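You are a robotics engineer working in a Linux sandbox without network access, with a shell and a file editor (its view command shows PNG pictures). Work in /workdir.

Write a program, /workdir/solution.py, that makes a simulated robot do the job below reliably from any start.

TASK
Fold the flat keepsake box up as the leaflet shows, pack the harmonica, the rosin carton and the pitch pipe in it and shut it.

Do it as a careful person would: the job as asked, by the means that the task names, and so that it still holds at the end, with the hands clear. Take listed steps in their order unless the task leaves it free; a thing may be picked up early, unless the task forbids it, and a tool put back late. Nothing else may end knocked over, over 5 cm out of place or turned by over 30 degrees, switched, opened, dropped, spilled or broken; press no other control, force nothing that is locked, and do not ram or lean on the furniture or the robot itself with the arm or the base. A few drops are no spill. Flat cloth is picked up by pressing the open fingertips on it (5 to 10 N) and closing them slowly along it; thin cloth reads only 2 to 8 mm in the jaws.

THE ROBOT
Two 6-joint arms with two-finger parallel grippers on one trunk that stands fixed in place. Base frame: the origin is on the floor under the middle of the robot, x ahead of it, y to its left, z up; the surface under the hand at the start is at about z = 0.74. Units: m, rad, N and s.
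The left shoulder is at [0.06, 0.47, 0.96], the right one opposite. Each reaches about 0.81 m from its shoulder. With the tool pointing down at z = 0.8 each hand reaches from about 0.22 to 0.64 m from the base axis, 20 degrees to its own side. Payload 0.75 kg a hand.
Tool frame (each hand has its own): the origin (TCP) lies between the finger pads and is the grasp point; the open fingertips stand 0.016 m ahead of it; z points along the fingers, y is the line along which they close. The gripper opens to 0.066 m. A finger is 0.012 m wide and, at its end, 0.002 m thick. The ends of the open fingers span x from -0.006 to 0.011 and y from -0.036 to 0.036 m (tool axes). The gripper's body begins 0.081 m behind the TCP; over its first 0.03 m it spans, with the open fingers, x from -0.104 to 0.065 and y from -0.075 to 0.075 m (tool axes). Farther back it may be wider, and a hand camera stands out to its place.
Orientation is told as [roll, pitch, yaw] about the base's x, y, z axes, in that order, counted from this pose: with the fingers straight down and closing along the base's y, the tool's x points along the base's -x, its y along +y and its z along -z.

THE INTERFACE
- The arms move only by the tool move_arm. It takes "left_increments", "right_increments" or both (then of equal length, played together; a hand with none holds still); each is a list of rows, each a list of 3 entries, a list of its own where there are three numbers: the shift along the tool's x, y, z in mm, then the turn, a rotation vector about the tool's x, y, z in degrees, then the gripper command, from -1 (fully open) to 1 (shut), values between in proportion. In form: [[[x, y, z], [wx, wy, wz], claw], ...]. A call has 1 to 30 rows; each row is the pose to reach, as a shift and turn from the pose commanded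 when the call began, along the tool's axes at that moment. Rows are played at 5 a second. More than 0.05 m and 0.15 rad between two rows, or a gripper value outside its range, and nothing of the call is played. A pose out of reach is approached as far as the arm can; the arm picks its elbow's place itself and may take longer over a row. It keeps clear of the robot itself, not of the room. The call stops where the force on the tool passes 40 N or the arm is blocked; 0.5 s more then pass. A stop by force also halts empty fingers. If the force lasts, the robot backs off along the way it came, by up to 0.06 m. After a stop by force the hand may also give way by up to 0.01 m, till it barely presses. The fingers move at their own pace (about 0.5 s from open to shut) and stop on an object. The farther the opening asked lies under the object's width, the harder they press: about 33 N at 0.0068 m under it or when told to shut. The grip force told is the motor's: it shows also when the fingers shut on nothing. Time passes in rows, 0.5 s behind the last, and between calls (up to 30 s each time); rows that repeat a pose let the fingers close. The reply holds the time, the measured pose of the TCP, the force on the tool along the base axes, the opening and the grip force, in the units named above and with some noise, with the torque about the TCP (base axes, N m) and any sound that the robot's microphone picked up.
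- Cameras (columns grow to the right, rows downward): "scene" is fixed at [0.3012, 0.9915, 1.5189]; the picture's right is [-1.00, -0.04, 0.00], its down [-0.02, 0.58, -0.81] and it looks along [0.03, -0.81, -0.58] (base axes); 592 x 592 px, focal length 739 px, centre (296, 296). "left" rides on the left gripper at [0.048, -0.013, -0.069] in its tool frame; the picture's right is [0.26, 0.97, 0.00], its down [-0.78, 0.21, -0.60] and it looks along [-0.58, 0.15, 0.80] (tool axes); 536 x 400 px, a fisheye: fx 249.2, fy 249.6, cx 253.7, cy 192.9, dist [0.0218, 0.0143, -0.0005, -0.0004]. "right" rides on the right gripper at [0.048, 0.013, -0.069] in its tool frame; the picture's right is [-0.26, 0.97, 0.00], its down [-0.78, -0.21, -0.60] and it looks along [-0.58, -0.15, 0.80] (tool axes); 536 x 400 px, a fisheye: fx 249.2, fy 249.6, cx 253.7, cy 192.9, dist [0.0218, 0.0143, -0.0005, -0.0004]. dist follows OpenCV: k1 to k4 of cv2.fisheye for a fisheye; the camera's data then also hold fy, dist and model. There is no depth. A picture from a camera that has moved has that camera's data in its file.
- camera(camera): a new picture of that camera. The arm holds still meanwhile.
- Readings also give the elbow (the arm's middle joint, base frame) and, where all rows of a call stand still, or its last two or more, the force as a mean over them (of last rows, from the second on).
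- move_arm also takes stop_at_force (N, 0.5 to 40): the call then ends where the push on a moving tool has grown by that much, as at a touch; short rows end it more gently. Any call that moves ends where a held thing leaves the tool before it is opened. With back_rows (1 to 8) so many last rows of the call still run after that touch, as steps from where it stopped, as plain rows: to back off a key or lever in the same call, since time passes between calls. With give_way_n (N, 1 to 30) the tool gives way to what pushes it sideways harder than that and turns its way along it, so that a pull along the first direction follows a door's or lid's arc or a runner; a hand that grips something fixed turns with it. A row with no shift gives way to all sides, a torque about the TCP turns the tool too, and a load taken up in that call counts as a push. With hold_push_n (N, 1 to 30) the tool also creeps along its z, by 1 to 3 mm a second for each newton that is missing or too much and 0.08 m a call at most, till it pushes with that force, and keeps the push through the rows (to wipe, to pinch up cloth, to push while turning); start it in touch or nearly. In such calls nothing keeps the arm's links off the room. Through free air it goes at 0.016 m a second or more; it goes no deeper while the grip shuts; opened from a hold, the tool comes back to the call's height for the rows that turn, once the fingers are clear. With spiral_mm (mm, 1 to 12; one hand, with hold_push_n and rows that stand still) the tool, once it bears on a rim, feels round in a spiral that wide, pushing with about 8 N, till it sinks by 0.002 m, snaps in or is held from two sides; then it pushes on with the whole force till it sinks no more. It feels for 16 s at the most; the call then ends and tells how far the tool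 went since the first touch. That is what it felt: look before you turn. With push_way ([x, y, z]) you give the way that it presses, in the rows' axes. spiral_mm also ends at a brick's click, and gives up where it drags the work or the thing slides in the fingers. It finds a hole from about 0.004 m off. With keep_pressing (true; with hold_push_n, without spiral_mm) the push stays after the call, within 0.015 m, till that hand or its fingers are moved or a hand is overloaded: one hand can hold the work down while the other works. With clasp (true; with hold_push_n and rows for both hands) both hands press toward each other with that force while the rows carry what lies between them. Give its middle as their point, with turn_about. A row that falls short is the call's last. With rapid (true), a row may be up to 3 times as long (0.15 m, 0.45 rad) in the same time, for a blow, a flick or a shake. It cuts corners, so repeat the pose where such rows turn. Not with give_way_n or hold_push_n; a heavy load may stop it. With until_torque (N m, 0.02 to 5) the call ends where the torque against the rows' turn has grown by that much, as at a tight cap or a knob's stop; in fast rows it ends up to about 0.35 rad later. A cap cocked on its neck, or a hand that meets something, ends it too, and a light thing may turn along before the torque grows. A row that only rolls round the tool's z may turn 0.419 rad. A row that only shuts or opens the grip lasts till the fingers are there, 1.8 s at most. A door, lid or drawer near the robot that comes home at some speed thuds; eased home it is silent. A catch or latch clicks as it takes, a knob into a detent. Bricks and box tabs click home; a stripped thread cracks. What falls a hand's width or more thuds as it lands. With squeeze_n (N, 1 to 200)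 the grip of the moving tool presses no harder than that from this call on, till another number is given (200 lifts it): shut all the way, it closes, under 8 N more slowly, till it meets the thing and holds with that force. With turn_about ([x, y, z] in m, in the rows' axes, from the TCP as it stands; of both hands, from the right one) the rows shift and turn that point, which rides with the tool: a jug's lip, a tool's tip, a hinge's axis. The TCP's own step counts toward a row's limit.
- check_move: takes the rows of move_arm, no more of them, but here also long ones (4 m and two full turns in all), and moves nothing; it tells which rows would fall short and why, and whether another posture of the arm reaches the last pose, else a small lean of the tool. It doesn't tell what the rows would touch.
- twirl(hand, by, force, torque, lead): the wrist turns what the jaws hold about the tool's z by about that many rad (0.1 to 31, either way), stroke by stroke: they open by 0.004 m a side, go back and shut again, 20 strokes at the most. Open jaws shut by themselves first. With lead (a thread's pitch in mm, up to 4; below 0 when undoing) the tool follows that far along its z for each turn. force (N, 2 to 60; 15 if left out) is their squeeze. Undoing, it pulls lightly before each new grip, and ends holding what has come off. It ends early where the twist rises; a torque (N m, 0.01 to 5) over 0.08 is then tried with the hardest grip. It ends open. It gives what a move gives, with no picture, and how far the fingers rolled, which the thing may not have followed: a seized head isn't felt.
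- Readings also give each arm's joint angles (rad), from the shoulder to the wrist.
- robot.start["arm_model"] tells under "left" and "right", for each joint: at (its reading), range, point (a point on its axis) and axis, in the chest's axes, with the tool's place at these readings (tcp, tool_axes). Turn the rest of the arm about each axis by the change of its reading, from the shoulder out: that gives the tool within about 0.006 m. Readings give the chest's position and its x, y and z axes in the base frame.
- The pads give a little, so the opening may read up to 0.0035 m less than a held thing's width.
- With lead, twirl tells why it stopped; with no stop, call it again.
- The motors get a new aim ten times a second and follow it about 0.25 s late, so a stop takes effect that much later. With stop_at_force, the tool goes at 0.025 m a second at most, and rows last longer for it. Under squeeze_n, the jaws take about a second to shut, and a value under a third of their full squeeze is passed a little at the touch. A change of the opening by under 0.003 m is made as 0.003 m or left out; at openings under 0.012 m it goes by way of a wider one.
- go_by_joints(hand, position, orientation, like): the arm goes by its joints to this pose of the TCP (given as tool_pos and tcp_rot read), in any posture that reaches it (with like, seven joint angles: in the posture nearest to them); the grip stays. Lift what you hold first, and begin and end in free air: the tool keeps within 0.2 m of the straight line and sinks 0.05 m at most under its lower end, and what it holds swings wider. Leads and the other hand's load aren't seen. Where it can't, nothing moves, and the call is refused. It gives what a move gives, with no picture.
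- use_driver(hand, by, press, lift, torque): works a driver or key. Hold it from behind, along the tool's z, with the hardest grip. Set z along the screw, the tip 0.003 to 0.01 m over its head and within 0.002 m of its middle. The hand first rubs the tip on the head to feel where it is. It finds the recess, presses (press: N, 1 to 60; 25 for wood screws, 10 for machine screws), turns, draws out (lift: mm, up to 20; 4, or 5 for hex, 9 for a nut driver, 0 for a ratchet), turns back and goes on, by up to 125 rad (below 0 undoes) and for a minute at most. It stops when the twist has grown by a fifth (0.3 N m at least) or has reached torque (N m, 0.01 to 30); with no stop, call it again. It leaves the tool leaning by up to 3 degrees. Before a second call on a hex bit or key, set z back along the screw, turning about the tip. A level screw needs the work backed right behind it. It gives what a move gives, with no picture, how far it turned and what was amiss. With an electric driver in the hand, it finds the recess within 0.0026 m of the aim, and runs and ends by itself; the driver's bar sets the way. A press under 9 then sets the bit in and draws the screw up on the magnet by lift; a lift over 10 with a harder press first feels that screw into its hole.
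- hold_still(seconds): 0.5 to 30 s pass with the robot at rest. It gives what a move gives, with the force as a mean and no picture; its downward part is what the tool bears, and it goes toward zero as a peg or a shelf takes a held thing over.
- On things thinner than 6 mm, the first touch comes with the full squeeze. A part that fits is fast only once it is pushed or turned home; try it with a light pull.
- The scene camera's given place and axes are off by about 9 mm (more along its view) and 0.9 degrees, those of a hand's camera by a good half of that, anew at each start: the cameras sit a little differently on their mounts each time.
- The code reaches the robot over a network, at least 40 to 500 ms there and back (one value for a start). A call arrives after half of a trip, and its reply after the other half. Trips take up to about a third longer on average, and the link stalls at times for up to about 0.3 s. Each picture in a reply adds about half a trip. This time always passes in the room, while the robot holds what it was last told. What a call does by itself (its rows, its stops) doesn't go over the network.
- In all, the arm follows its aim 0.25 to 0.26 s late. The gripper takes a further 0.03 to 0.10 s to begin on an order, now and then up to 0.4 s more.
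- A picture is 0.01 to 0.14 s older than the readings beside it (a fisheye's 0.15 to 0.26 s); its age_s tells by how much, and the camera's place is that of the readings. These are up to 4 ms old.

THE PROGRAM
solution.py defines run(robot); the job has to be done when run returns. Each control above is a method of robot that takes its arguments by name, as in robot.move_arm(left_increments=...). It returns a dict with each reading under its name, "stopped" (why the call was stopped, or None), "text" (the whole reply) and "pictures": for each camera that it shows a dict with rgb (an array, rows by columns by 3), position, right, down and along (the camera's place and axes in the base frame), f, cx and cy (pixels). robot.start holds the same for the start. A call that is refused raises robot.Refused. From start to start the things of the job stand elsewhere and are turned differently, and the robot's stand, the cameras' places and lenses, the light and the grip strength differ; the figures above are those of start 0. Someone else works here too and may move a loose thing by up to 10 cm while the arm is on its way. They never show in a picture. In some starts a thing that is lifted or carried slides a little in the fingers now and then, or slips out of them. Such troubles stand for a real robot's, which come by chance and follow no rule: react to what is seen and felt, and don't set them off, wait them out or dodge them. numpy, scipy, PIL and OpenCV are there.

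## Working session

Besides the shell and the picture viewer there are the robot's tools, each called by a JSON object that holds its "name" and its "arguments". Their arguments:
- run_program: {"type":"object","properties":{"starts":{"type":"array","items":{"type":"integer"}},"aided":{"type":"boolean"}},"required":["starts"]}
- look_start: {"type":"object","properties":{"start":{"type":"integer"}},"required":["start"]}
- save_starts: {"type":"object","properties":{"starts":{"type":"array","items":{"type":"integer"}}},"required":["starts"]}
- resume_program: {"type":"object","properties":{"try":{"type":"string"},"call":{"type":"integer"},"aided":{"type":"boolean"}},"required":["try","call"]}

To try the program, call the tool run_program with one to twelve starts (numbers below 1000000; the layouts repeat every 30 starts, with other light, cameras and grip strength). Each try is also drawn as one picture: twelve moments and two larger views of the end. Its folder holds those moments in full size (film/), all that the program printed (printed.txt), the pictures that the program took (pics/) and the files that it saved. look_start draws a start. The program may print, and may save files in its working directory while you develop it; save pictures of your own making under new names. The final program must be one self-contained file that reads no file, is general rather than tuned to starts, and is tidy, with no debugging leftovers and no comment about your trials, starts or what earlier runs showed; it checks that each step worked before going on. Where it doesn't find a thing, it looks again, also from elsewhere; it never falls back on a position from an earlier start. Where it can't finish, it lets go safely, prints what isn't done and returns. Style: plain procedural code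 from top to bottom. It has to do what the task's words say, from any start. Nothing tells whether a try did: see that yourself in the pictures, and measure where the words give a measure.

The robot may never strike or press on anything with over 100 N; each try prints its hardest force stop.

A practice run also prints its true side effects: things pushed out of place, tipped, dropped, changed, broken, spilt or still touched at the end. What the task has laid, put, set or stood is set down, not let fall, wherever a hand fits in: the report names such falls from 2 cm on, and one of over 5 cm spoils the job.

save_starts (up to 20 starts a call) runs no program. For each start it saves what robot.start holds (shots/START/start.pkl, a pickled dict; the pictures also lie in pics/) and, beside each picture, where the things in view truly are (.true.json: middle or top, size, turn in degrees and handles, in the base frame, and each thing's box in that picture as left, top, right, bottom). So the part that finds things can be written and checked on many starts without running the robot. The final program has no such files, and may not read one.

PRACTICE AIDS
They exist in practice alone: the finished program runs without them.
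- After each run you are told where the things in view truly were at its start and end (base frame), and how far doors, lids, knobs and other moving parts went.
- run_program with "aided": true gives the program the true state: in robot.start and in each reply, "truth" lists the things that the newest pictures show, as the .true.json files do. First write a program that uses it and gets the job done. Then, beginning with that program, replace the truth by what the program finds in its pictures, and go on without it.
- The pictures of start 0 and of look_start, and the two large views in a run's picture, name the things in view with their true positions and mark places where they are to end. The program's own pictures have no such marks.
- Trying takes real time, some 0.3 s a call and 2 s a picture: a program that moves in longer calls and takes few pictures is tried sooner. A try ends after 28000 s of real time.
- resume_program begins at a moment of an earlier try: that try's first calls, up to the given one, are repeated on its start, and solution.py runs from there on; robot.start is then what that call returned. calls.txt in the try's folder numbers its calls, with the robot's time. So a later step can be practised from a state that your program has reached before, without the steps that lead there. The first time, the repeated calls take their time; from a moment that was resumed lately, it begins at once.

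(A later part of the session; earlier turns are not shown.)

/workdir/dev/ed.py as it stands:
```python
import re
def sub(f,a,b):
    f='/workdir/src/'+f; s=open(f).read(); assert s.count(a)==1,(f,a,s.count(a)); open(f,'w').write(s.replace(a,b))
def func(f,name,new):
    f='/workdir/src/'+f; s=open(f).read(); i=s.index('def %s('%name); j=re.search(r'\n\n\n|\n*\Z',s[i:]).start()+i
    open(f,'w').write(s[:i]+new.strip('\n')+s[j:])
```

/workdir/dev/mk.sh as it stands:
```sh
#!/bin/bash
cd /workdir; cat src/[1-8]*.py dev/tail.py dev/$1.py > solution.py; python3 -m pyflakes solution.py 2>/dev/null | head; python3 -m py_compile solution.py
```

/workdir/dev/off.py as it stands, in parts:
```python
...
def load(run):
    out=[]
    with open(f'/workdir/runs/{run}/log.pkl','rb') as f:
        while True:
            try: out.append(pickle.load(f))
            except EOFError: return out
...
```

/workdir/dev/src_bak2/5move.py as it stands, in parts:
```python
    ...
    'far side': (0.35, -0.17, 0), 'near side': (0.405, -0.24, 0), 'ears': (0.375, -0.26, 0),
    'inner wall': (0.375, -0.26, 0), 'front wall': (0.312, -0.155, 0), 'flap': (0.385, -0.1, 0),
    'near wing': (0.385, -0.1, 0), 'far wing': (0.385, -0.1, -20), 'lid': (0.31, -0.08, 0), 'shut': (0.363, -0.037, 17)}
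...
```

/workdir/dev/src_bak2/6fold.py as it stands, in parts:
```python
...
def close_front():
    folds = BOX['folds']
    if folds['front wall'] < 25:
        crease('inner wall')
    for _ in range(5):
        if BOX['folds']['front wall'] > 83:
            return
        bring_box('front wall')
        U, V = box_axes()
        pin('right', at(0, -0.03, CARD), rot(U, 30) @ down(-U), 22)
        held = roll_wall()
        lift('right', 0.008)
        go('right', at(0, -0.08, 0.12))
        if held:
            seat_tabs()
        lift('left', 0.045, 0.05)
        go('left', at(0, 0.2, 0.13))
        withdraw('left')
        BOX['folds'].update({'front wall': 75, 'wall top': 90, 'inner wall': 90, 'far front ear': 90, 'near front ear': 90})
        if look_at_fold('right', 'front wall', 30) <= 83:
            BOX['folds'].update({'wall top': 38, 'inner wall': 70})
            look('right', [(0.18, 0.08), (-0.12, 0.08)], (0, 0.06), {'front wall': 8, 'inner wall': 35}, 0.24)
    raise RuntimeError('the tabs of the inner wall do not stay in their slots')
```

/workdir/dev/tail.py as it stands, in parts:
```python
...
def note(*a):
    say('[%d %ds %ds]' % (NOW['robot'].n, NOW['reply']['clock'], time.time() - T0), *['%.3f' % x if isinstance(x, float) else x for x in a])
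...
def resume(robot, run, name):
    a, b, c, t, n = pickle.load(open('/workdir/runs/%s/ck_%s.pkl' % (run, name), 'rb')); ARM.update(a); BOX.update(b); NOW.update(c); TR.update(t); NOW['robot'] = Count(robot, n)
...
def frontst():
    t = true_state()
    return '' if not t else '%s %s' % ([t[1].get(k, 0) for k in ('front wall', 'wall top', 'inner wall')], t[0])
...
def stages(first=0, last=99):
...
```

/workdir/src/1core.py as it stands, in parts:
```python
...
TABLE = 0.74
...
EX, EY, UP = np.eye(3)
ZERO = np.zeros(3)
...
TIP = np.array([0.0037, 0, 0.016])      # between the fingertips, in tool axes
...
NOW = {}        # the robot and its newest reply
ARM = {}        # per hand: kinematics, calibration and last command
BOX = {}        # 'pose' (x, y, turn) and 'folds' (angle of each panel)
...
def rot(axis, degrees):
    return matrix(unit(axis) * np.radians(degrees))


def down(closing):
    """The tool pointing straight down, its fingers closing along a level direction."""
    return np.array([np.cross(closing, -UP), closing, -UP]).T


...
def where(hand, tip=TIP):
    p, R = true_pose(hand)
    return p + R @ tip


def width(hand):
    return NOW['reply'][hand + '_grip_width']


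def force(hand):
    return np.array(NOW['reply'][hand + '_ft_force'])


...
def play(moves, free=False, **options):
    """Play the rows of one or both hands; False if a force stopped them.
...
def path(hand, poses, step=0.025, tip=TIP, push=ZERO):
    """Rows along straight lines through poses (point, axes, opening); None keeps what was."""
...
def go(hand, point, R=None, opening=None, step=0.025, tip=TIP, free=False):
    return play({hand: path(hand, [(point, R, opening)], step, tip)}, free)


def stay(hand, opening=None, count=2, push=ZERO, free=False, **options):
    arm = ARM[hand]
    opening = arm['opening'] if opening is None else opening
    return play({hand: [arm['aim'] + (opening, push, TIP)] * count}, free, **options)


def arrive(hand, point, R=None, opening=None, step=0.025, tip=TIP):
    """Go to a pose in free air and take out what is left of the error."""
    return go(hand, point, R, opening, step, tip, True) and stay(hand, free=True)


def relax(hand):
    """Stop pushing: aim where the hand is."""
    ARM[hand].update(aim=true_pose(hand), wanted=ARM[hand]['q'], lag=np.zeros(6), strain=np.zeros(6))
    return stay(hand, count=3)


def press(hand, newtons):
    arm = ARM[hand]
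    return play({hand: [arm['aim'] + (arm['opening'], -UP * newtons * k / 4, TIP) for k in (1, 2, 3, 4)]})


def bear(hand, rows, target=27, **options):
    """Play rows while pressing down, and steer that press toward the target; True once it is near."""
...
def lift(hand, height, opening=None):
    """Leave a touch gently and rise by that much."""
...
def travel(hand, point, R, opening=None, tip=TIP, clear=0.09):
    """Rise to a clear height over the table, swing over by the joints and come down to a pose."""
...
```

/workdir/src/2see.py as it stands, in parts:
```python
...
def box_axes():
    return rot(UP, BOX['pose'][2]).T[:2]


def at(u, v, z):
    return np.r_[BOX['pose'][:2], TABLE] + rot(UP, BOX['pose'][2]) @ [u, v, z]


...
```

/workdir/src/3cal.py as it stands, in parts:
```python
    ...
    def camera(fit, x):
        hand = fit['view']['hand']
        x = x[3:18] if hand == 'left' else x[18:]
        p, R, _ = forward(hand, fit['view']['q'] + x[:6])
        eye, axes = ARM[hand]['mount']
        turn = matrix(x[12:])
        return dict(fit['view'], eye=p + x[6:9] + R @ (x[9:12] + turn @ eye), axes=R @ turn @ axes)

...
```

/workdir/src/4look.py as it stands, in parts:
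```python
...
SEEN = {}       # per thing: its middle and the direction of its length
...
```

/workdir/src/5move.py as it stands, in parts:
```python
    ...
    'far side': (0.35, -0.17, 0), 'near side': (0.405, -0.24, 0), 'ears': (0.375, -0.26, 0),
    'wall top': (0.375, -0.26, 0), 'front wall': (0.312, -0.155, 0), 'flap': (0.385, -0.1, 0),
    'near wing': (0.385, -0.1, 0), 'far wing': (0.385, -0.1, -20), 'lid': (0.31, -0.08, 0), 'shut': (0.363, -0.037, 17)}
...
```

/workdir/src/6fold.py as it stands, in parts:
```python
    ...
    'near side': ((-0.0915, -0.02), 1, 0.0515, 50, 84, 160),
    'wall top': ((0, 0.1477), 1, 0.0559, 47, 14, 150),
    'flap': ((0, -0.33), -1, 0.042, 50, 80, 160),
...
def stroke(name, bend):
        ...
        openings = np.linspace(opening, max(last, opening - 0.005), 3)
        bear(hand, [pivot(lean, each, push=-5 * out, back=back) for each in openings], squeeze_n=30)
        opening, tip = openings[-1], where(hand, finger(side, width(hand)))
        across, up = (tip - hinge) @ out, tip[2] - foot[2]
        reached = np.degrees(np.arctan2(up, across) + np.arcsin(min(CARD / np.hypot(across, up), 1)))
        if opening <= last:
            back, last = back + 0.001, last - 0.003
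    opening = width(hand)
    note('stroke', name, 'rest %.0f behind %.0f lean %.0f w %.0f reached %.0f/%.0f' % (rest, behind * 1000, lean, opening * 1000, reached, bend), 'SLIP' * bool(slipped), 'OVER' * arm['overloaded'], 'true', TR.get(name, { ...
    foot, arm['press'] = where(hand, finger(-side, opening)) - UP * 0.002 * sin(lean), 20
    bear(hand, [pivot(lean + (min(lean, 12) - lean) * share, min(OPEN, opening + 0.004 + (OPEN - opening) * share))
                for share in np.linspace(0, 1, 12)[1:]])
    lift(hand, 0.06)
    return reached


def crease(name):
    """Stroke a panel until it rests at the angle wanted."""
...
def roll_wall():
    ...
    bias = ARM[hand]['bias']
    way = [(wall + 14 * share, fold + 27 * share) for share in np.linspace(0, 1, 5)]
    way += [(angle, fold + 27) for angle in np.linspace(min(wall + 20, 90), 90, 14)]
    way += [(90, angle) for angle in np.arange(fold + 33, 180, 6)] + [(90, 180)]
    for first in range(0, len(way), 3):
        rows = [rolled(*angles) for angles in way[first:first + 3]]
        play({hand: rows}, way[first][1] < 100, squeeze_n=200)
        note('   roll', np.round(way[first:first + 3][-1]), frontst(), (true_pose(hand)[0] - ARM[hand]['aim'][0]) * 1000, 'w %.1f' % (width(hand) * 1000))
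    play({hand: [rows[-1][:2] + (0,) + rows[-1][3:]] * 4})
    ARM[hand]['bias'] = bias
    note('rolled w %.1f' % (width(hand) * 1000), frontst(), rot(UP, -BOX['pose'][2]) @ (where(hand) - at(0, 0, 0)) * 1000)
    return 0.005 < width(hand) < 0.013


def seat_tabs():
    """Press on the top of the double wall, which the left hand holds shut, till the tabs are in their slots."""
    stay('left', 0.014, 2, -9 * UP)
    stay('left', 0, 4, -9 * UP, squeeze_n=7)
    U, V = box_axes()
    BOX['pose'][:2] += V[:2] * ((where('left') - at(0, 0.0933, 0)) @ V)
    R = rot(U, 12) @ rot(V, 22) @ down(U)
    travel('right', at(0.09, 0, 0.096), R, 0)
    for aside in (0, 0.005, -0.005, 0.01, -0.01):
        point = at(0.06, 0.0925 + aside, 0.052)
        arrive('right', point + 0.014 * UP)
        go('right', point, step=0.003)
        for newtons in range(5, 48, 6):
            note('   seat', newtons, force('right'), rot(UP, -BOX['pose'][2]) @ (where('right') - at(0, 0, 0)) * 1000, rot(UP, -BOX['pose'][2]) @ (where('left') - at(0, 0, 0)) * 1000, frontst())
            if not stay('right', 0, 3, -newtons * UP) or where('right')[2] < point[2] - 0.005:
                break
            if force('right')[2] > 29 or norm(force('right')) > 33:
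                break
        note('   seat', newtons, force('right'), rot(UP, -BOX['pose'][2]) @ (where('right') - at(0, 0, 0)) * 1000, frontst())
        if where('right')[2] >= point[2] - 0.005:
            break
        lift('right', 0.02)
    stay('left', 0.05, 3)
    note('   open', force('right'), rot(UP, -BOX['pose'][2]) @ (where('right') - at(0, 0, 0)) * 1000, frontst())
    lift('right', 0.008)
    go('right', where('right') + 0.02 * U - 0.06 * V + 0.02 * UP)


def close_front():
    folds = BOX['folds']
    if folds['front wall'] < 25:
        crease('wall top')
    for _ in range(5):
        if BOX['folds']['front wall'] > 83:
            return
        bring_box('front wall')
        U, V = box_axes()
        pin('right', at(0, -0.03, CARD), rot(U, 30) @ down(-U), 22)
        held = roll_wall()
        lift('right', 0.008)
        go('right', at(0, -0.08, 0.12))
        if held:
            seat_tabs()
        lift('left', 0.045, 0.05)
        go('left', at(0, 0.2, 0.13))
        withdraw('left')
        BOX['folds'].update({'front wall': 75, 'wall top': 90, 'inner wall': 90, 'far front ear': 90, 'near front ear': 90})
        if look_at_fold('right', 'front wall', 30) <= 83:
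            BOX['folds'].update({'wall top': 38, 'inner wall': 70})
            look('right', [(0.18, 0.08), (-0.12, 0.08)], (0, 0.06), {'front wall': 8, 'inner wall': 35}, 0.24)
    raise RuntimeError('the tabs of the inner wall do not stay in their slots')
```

```bash
cd /workdir; python3 - <<'EOF'
import sys; sys.path.insert(0,'dev')
from ed import *
sub('6fold.py',"    'wall top': ((0, 0.1477), 1, 0.0559, 47, 14, 150),","    'inner wall': ((0, 0.1544), 1, 0.0492, 47, 14, 150),")
sub('6fold.py',"frontst() if name == 'wall top' else ''","frontst() if name == 'inner wall' else ''")
sub('5move.py',"'wall top': (0.375","'inner wall': (0.375")
func('6fold.py','seat_tabs','''
def pinch_wall():
    """Grip the double wall low down, so that the tabs stand over their slots; False if it stays apart."""
    hand = 'left'
    for _ in range(3):
        stay(hand, 0, 3, squeeze_n=200)
        relax(hand)
        tip = where(hand)
        note('   pinch w %.1f' % (width(hand) * 1000), frontst(), inbox(hand), force(hand))
        if width(hand) < 0.0095 and tip[2] < TABLE + 0.023:
            break
        stay(hand, 0.017, 2)
        play({hand: path(hand, [(np.r_[tip[:2], TABLE + 0.016], None, None)], 0.004, push=-14 * UP)})
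    return 0.005 < width(hand) < 0.011


def seat_tabs():
    """Press on the top of the double wall, which the left hand holds shut, till the tabs are in their slots."""
    U, V = box_axes()
    arm = ARM['right']
    travel('right', at(0.09, 0, 0.096), rot(U, 12) @ rot(V, 22) @ down(U), 0)
    for aside in (0, 0.004, -0.004, 0.002, -0.002, 0.008, -0.008):
        if not pinch_wall():
            break
        BOX['pose'][:2] += V[:2] * ((where('left') - at(0, 0.0933, 0)) @ V)
        point = at(0.06, 0.0925 + aside, 0.056)
        arrive('right', point + 0.013 * UP)
        go('right', point, step=0.003)
        stay('left', 0, 3, -22 * UP, squeeze_n=15)
        press('right', 14)
        arm['press'], rows = 22, [arm['aim'] + (0, ZERO, TIP)] * 2
        for _ in range(7):
            on_top = where('right')[2] > point[2] - 0.009
            note('   seat', arm['press'], force('right'), inbox('right'), force('left'), inbox('left'), 'w %.1f' % (width('left') * 1000), frontst())
            if not on_top or bear('right', rows, 33):
                break
        note('   seat', arm['press'], force('right'), inbox('right'), force('left'), inbox('left'), 'w %.1f' % (width('left') * 1000), frontst())
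        relax('left')
        if on_top:
            stay('left', 0.024, 3)
        note('   open', force('right'), inbox('right'), frontst())
        lift('right', point[2] + 0.013 - where('right')[2])
        stay('left', 0, 6, squeeze_n=3)
        note('   felt w %.1f' % (width('left') * 1000), frontst())
        if on_top and width('left') < 0.0115:
            break
    go('right', where('right') + 0.02 * U - 0.06 * V + 0.02 * UP)
''')
sub('6fold.py','''    play({hand: [rows[-1][:2] + (0,) + rows[-1][3:]] * 4})
    ARM[hand]['bias'] = bias
    note('rolled w %.1f' % (width(hand) * 1000), frontst(), rot(UP, -BOX['pose'][2]) @ (where(hand) - at(0, 0, 0)) * 1000)
    return 0.005 < width(hand) < 0.013''','''    play({hand: [rows[-1][:2] + (0,) + rows[-1][3:]] * 3})
    ARM[hand]['bias'] = bias
    note('rolled w %.1f' % (width(hand) * 1000), frontst(), inbox(hand))
    return relax(hand) and 0.005 < width(hand) < 0.02''')
sub('6fold.py',"        crease('wall top')","        crease('inner wall')")
EOF
cat >> dev/tail.py <<'EOF'
def snap(tag, cam='scene'):
    cv2.imwrite('s_%s.png' % tag, NOW['robot'].camera(camera=cam)['pictures'][cam]['rgb'][..., ::-1])
def inbox(h): return np.round(rot(UP, -BOX['pose'][2]) @ (where(h) - at(0, 0, 0)) * 1000, 1)
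def resume_any(robot, runs, ckname):
    x = robot.start['clock']
    name = min(runs, key=lambda r: abs(pickle.load(open('/workdir/runs/%s/ck_%s.pkl' % (r, ckname), 'rb'))[2]['reply']['clock'] - x))
    resume(robot, name, ckname); SEEN.update(NOW['seen'])
EOF
cat > dev/x5.py <<'EOF'
def run(robot):
    resume_any(robot, ('066_start29', '066_start24', '066_start7'), 'ears')
    stages(5, 6)
EOF
dev/mk.sh x5
```

```text
(no output)
```

{"name": "resume_program", "arguments": {"try": "066_start29", "call": 807, "aided": true}}

```text
start 29: the program ran to its end; ended at 2384 s after 545 calls; force stops 1, the hardest at 40 N; side effects: none; picture: runs/071_start29/film.png
truly, at the start (base frame, m): flat keepsake box middle [0.396, -0.224, 0.741], turned 149.0 degrees; harmonica middle [0.529, 0.191, 0.749], turned -8.0 degrees; flat keepsake box inside top [0.395, -0.226, 0.743], turned 149.0 degrees; rosin carton middle [0.288, 0.107, 0.749], turned 131.0 degrees; pitch pipe middle [0.398, 0.121, 0.748], turned -25.0 degrees; flat keepsake box left side middle [0.496, -0.284, 0.741], turned to 0.0 degrees (shut 90.0, open 0.0); flat keepsake box back wall middle [0.333, -0.33, 0.741], turned to -0.0 degrees (shut 90.0, open 0.0); flat keepsake box left back ear middle [0.434, -0.389, 0.741], turned to 0.0 degrees (shut 90.0, open 0.0); flat keepsake box front wall middle [0.458, -0.119, 0.741], turned to -0.0 degrees (shut 90.0, open 0.0); flat keepsake box right side middle [0.295, -0.165, 0.741], turned to 0.0 degrees (shut 90.0, open 0.0); flat keepsake box left front ear middle [0.559, -0.179, 0.741], turned to -0.0 degrees (shut 90.0, open 0.0); flat keepsake box wall top middle [0.473, -0.094, 0.741], turned to -0.0 degrees (shut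 90.0, open 0.0); flat keepsake box right back ear middle [0.233, -0.269, 0.741], turned to 0.0 degrees (shut 90.0, open 0.0); flat keepsake box inner wall middle [0.487, -0.07, 0.741], turned to 0.0 degrees (shut 90.0, open 0.0); flat keepsake box right front ear middle [0.357, -0.059, 0.741], turned to -0.0 degrees (shut 90.0, open 0.0); flat keepsake box lid middle [0.273, -0.43, 0.741], turned to 0.0 degrees (shut 90.0, open 0.0)
truly, at the end (base frame, m): flat keepsake box middle [0.286, -0.179, 0.742], turned 177.0 degrees; harmonica middle [0.529, 0.191, 0.749], turned -8.0 degrees; flat keepsake box inside top [0.286, -0.181, 0.743], turned 177.0 degrees; rosin carton middle [0.299, 0.212, 0.749], turned 90.0 degrees; pitch pipe middle [0.398, 0.121, 0.748], turned -25.0 degrees; flat keepsake box wall top middle [0.291, -0.086, 0.793], turned to 78.5 degrees (shut 90.0, open 0.0); flat keepsake box left front ear middle [0.353, -0.089, 0.768], turned to 89.6 degrees (shut 90.0, open 0.0); flat keepsake box inner wall middle [0.291, -0.09, 0.769], turned to 100.5 degrees (shut 90.0, open 0.0); flat keepsake box front wall middle [0.291, -0.082, 0.767], turned to 89.6 degrees (shut 90.0, open 0.0); flat keepsake box left side middle [0.378, -0.183, 0.767], turned to 88.9 degrees (shut 90.0, open 0.0); flat keepsake box right front ear middle [0.228, -0.083, 0.768], turned to 89.6 degrees (shut 90.0, open 0.0); flat keepsake box left back ear middle [0.346, -0.273, 0.768], turned to 94.3 degrees (shut 90.0, open 0.0); flat keepsake box right side middle [0.195, -0.175, 0.767], turned to 88.9 degrees (shut 90.0, open 0.0); flat keepsake box right back ear middle [0.218, -0.263, 0.768], turned to 101.7 degrees (shut 90.0, open 0.0); flat keepsake box back wall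 middle [0.281, -0.301, 0.742], turned to -0.1 degrees (shut 90.0, open 0.0); flat keepsake box left lid wing middle [0.382, -0.427, 0.742], turned to 0.2 degrees (shut 90.0, open 0.0)
truly, parts that move: flat keepsake box left side turns from 90 (shut) to 0 (open) degrees: 0 at the start, 0 to 92.1 on the way, 88.9 at the end; flat keepsake box back wall turns from 90 (shut) to 0 (open) degrees: -0 at the start, -2.1 to 1.6 on the way, -0.1 at the end; flat keepsake box left back ear turns from 90 (shut) to 0 (open) degrees: 0 at the start, 0 to 95.7 on the way, 94.3 at the end; flat keepsake box front wall turns from 90 (shut) to 0 (open) degrees: -0 at the start, -0.9 to 90.7 on the way, 89.6 at the end; flat keepsake box right side turns from 90 (shut) to 0 (open) degrees: 0 at the start, 0 to 92 on the way, 88.9 at the end; flat keepsake box left front ear turns from 90 (shut) to 0 (open) degrees: -0 at the start, -0 to 105.5 on the way, 89.6 at the end; flat keepsake box wall top turns from 90 (shut) to 0 (open) degrees: -0 at the start, -0.3 to 81 on the way, 78.5 at the end; flat keepsake box right back ear turns from 90 (shut) to 0 (open) degrees: 0 at the start, 0 to 103.2 on the way, 101.7 at the end
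FAILED front RuntimeError('the tabs of the inner wall do not stay in their slots')
```

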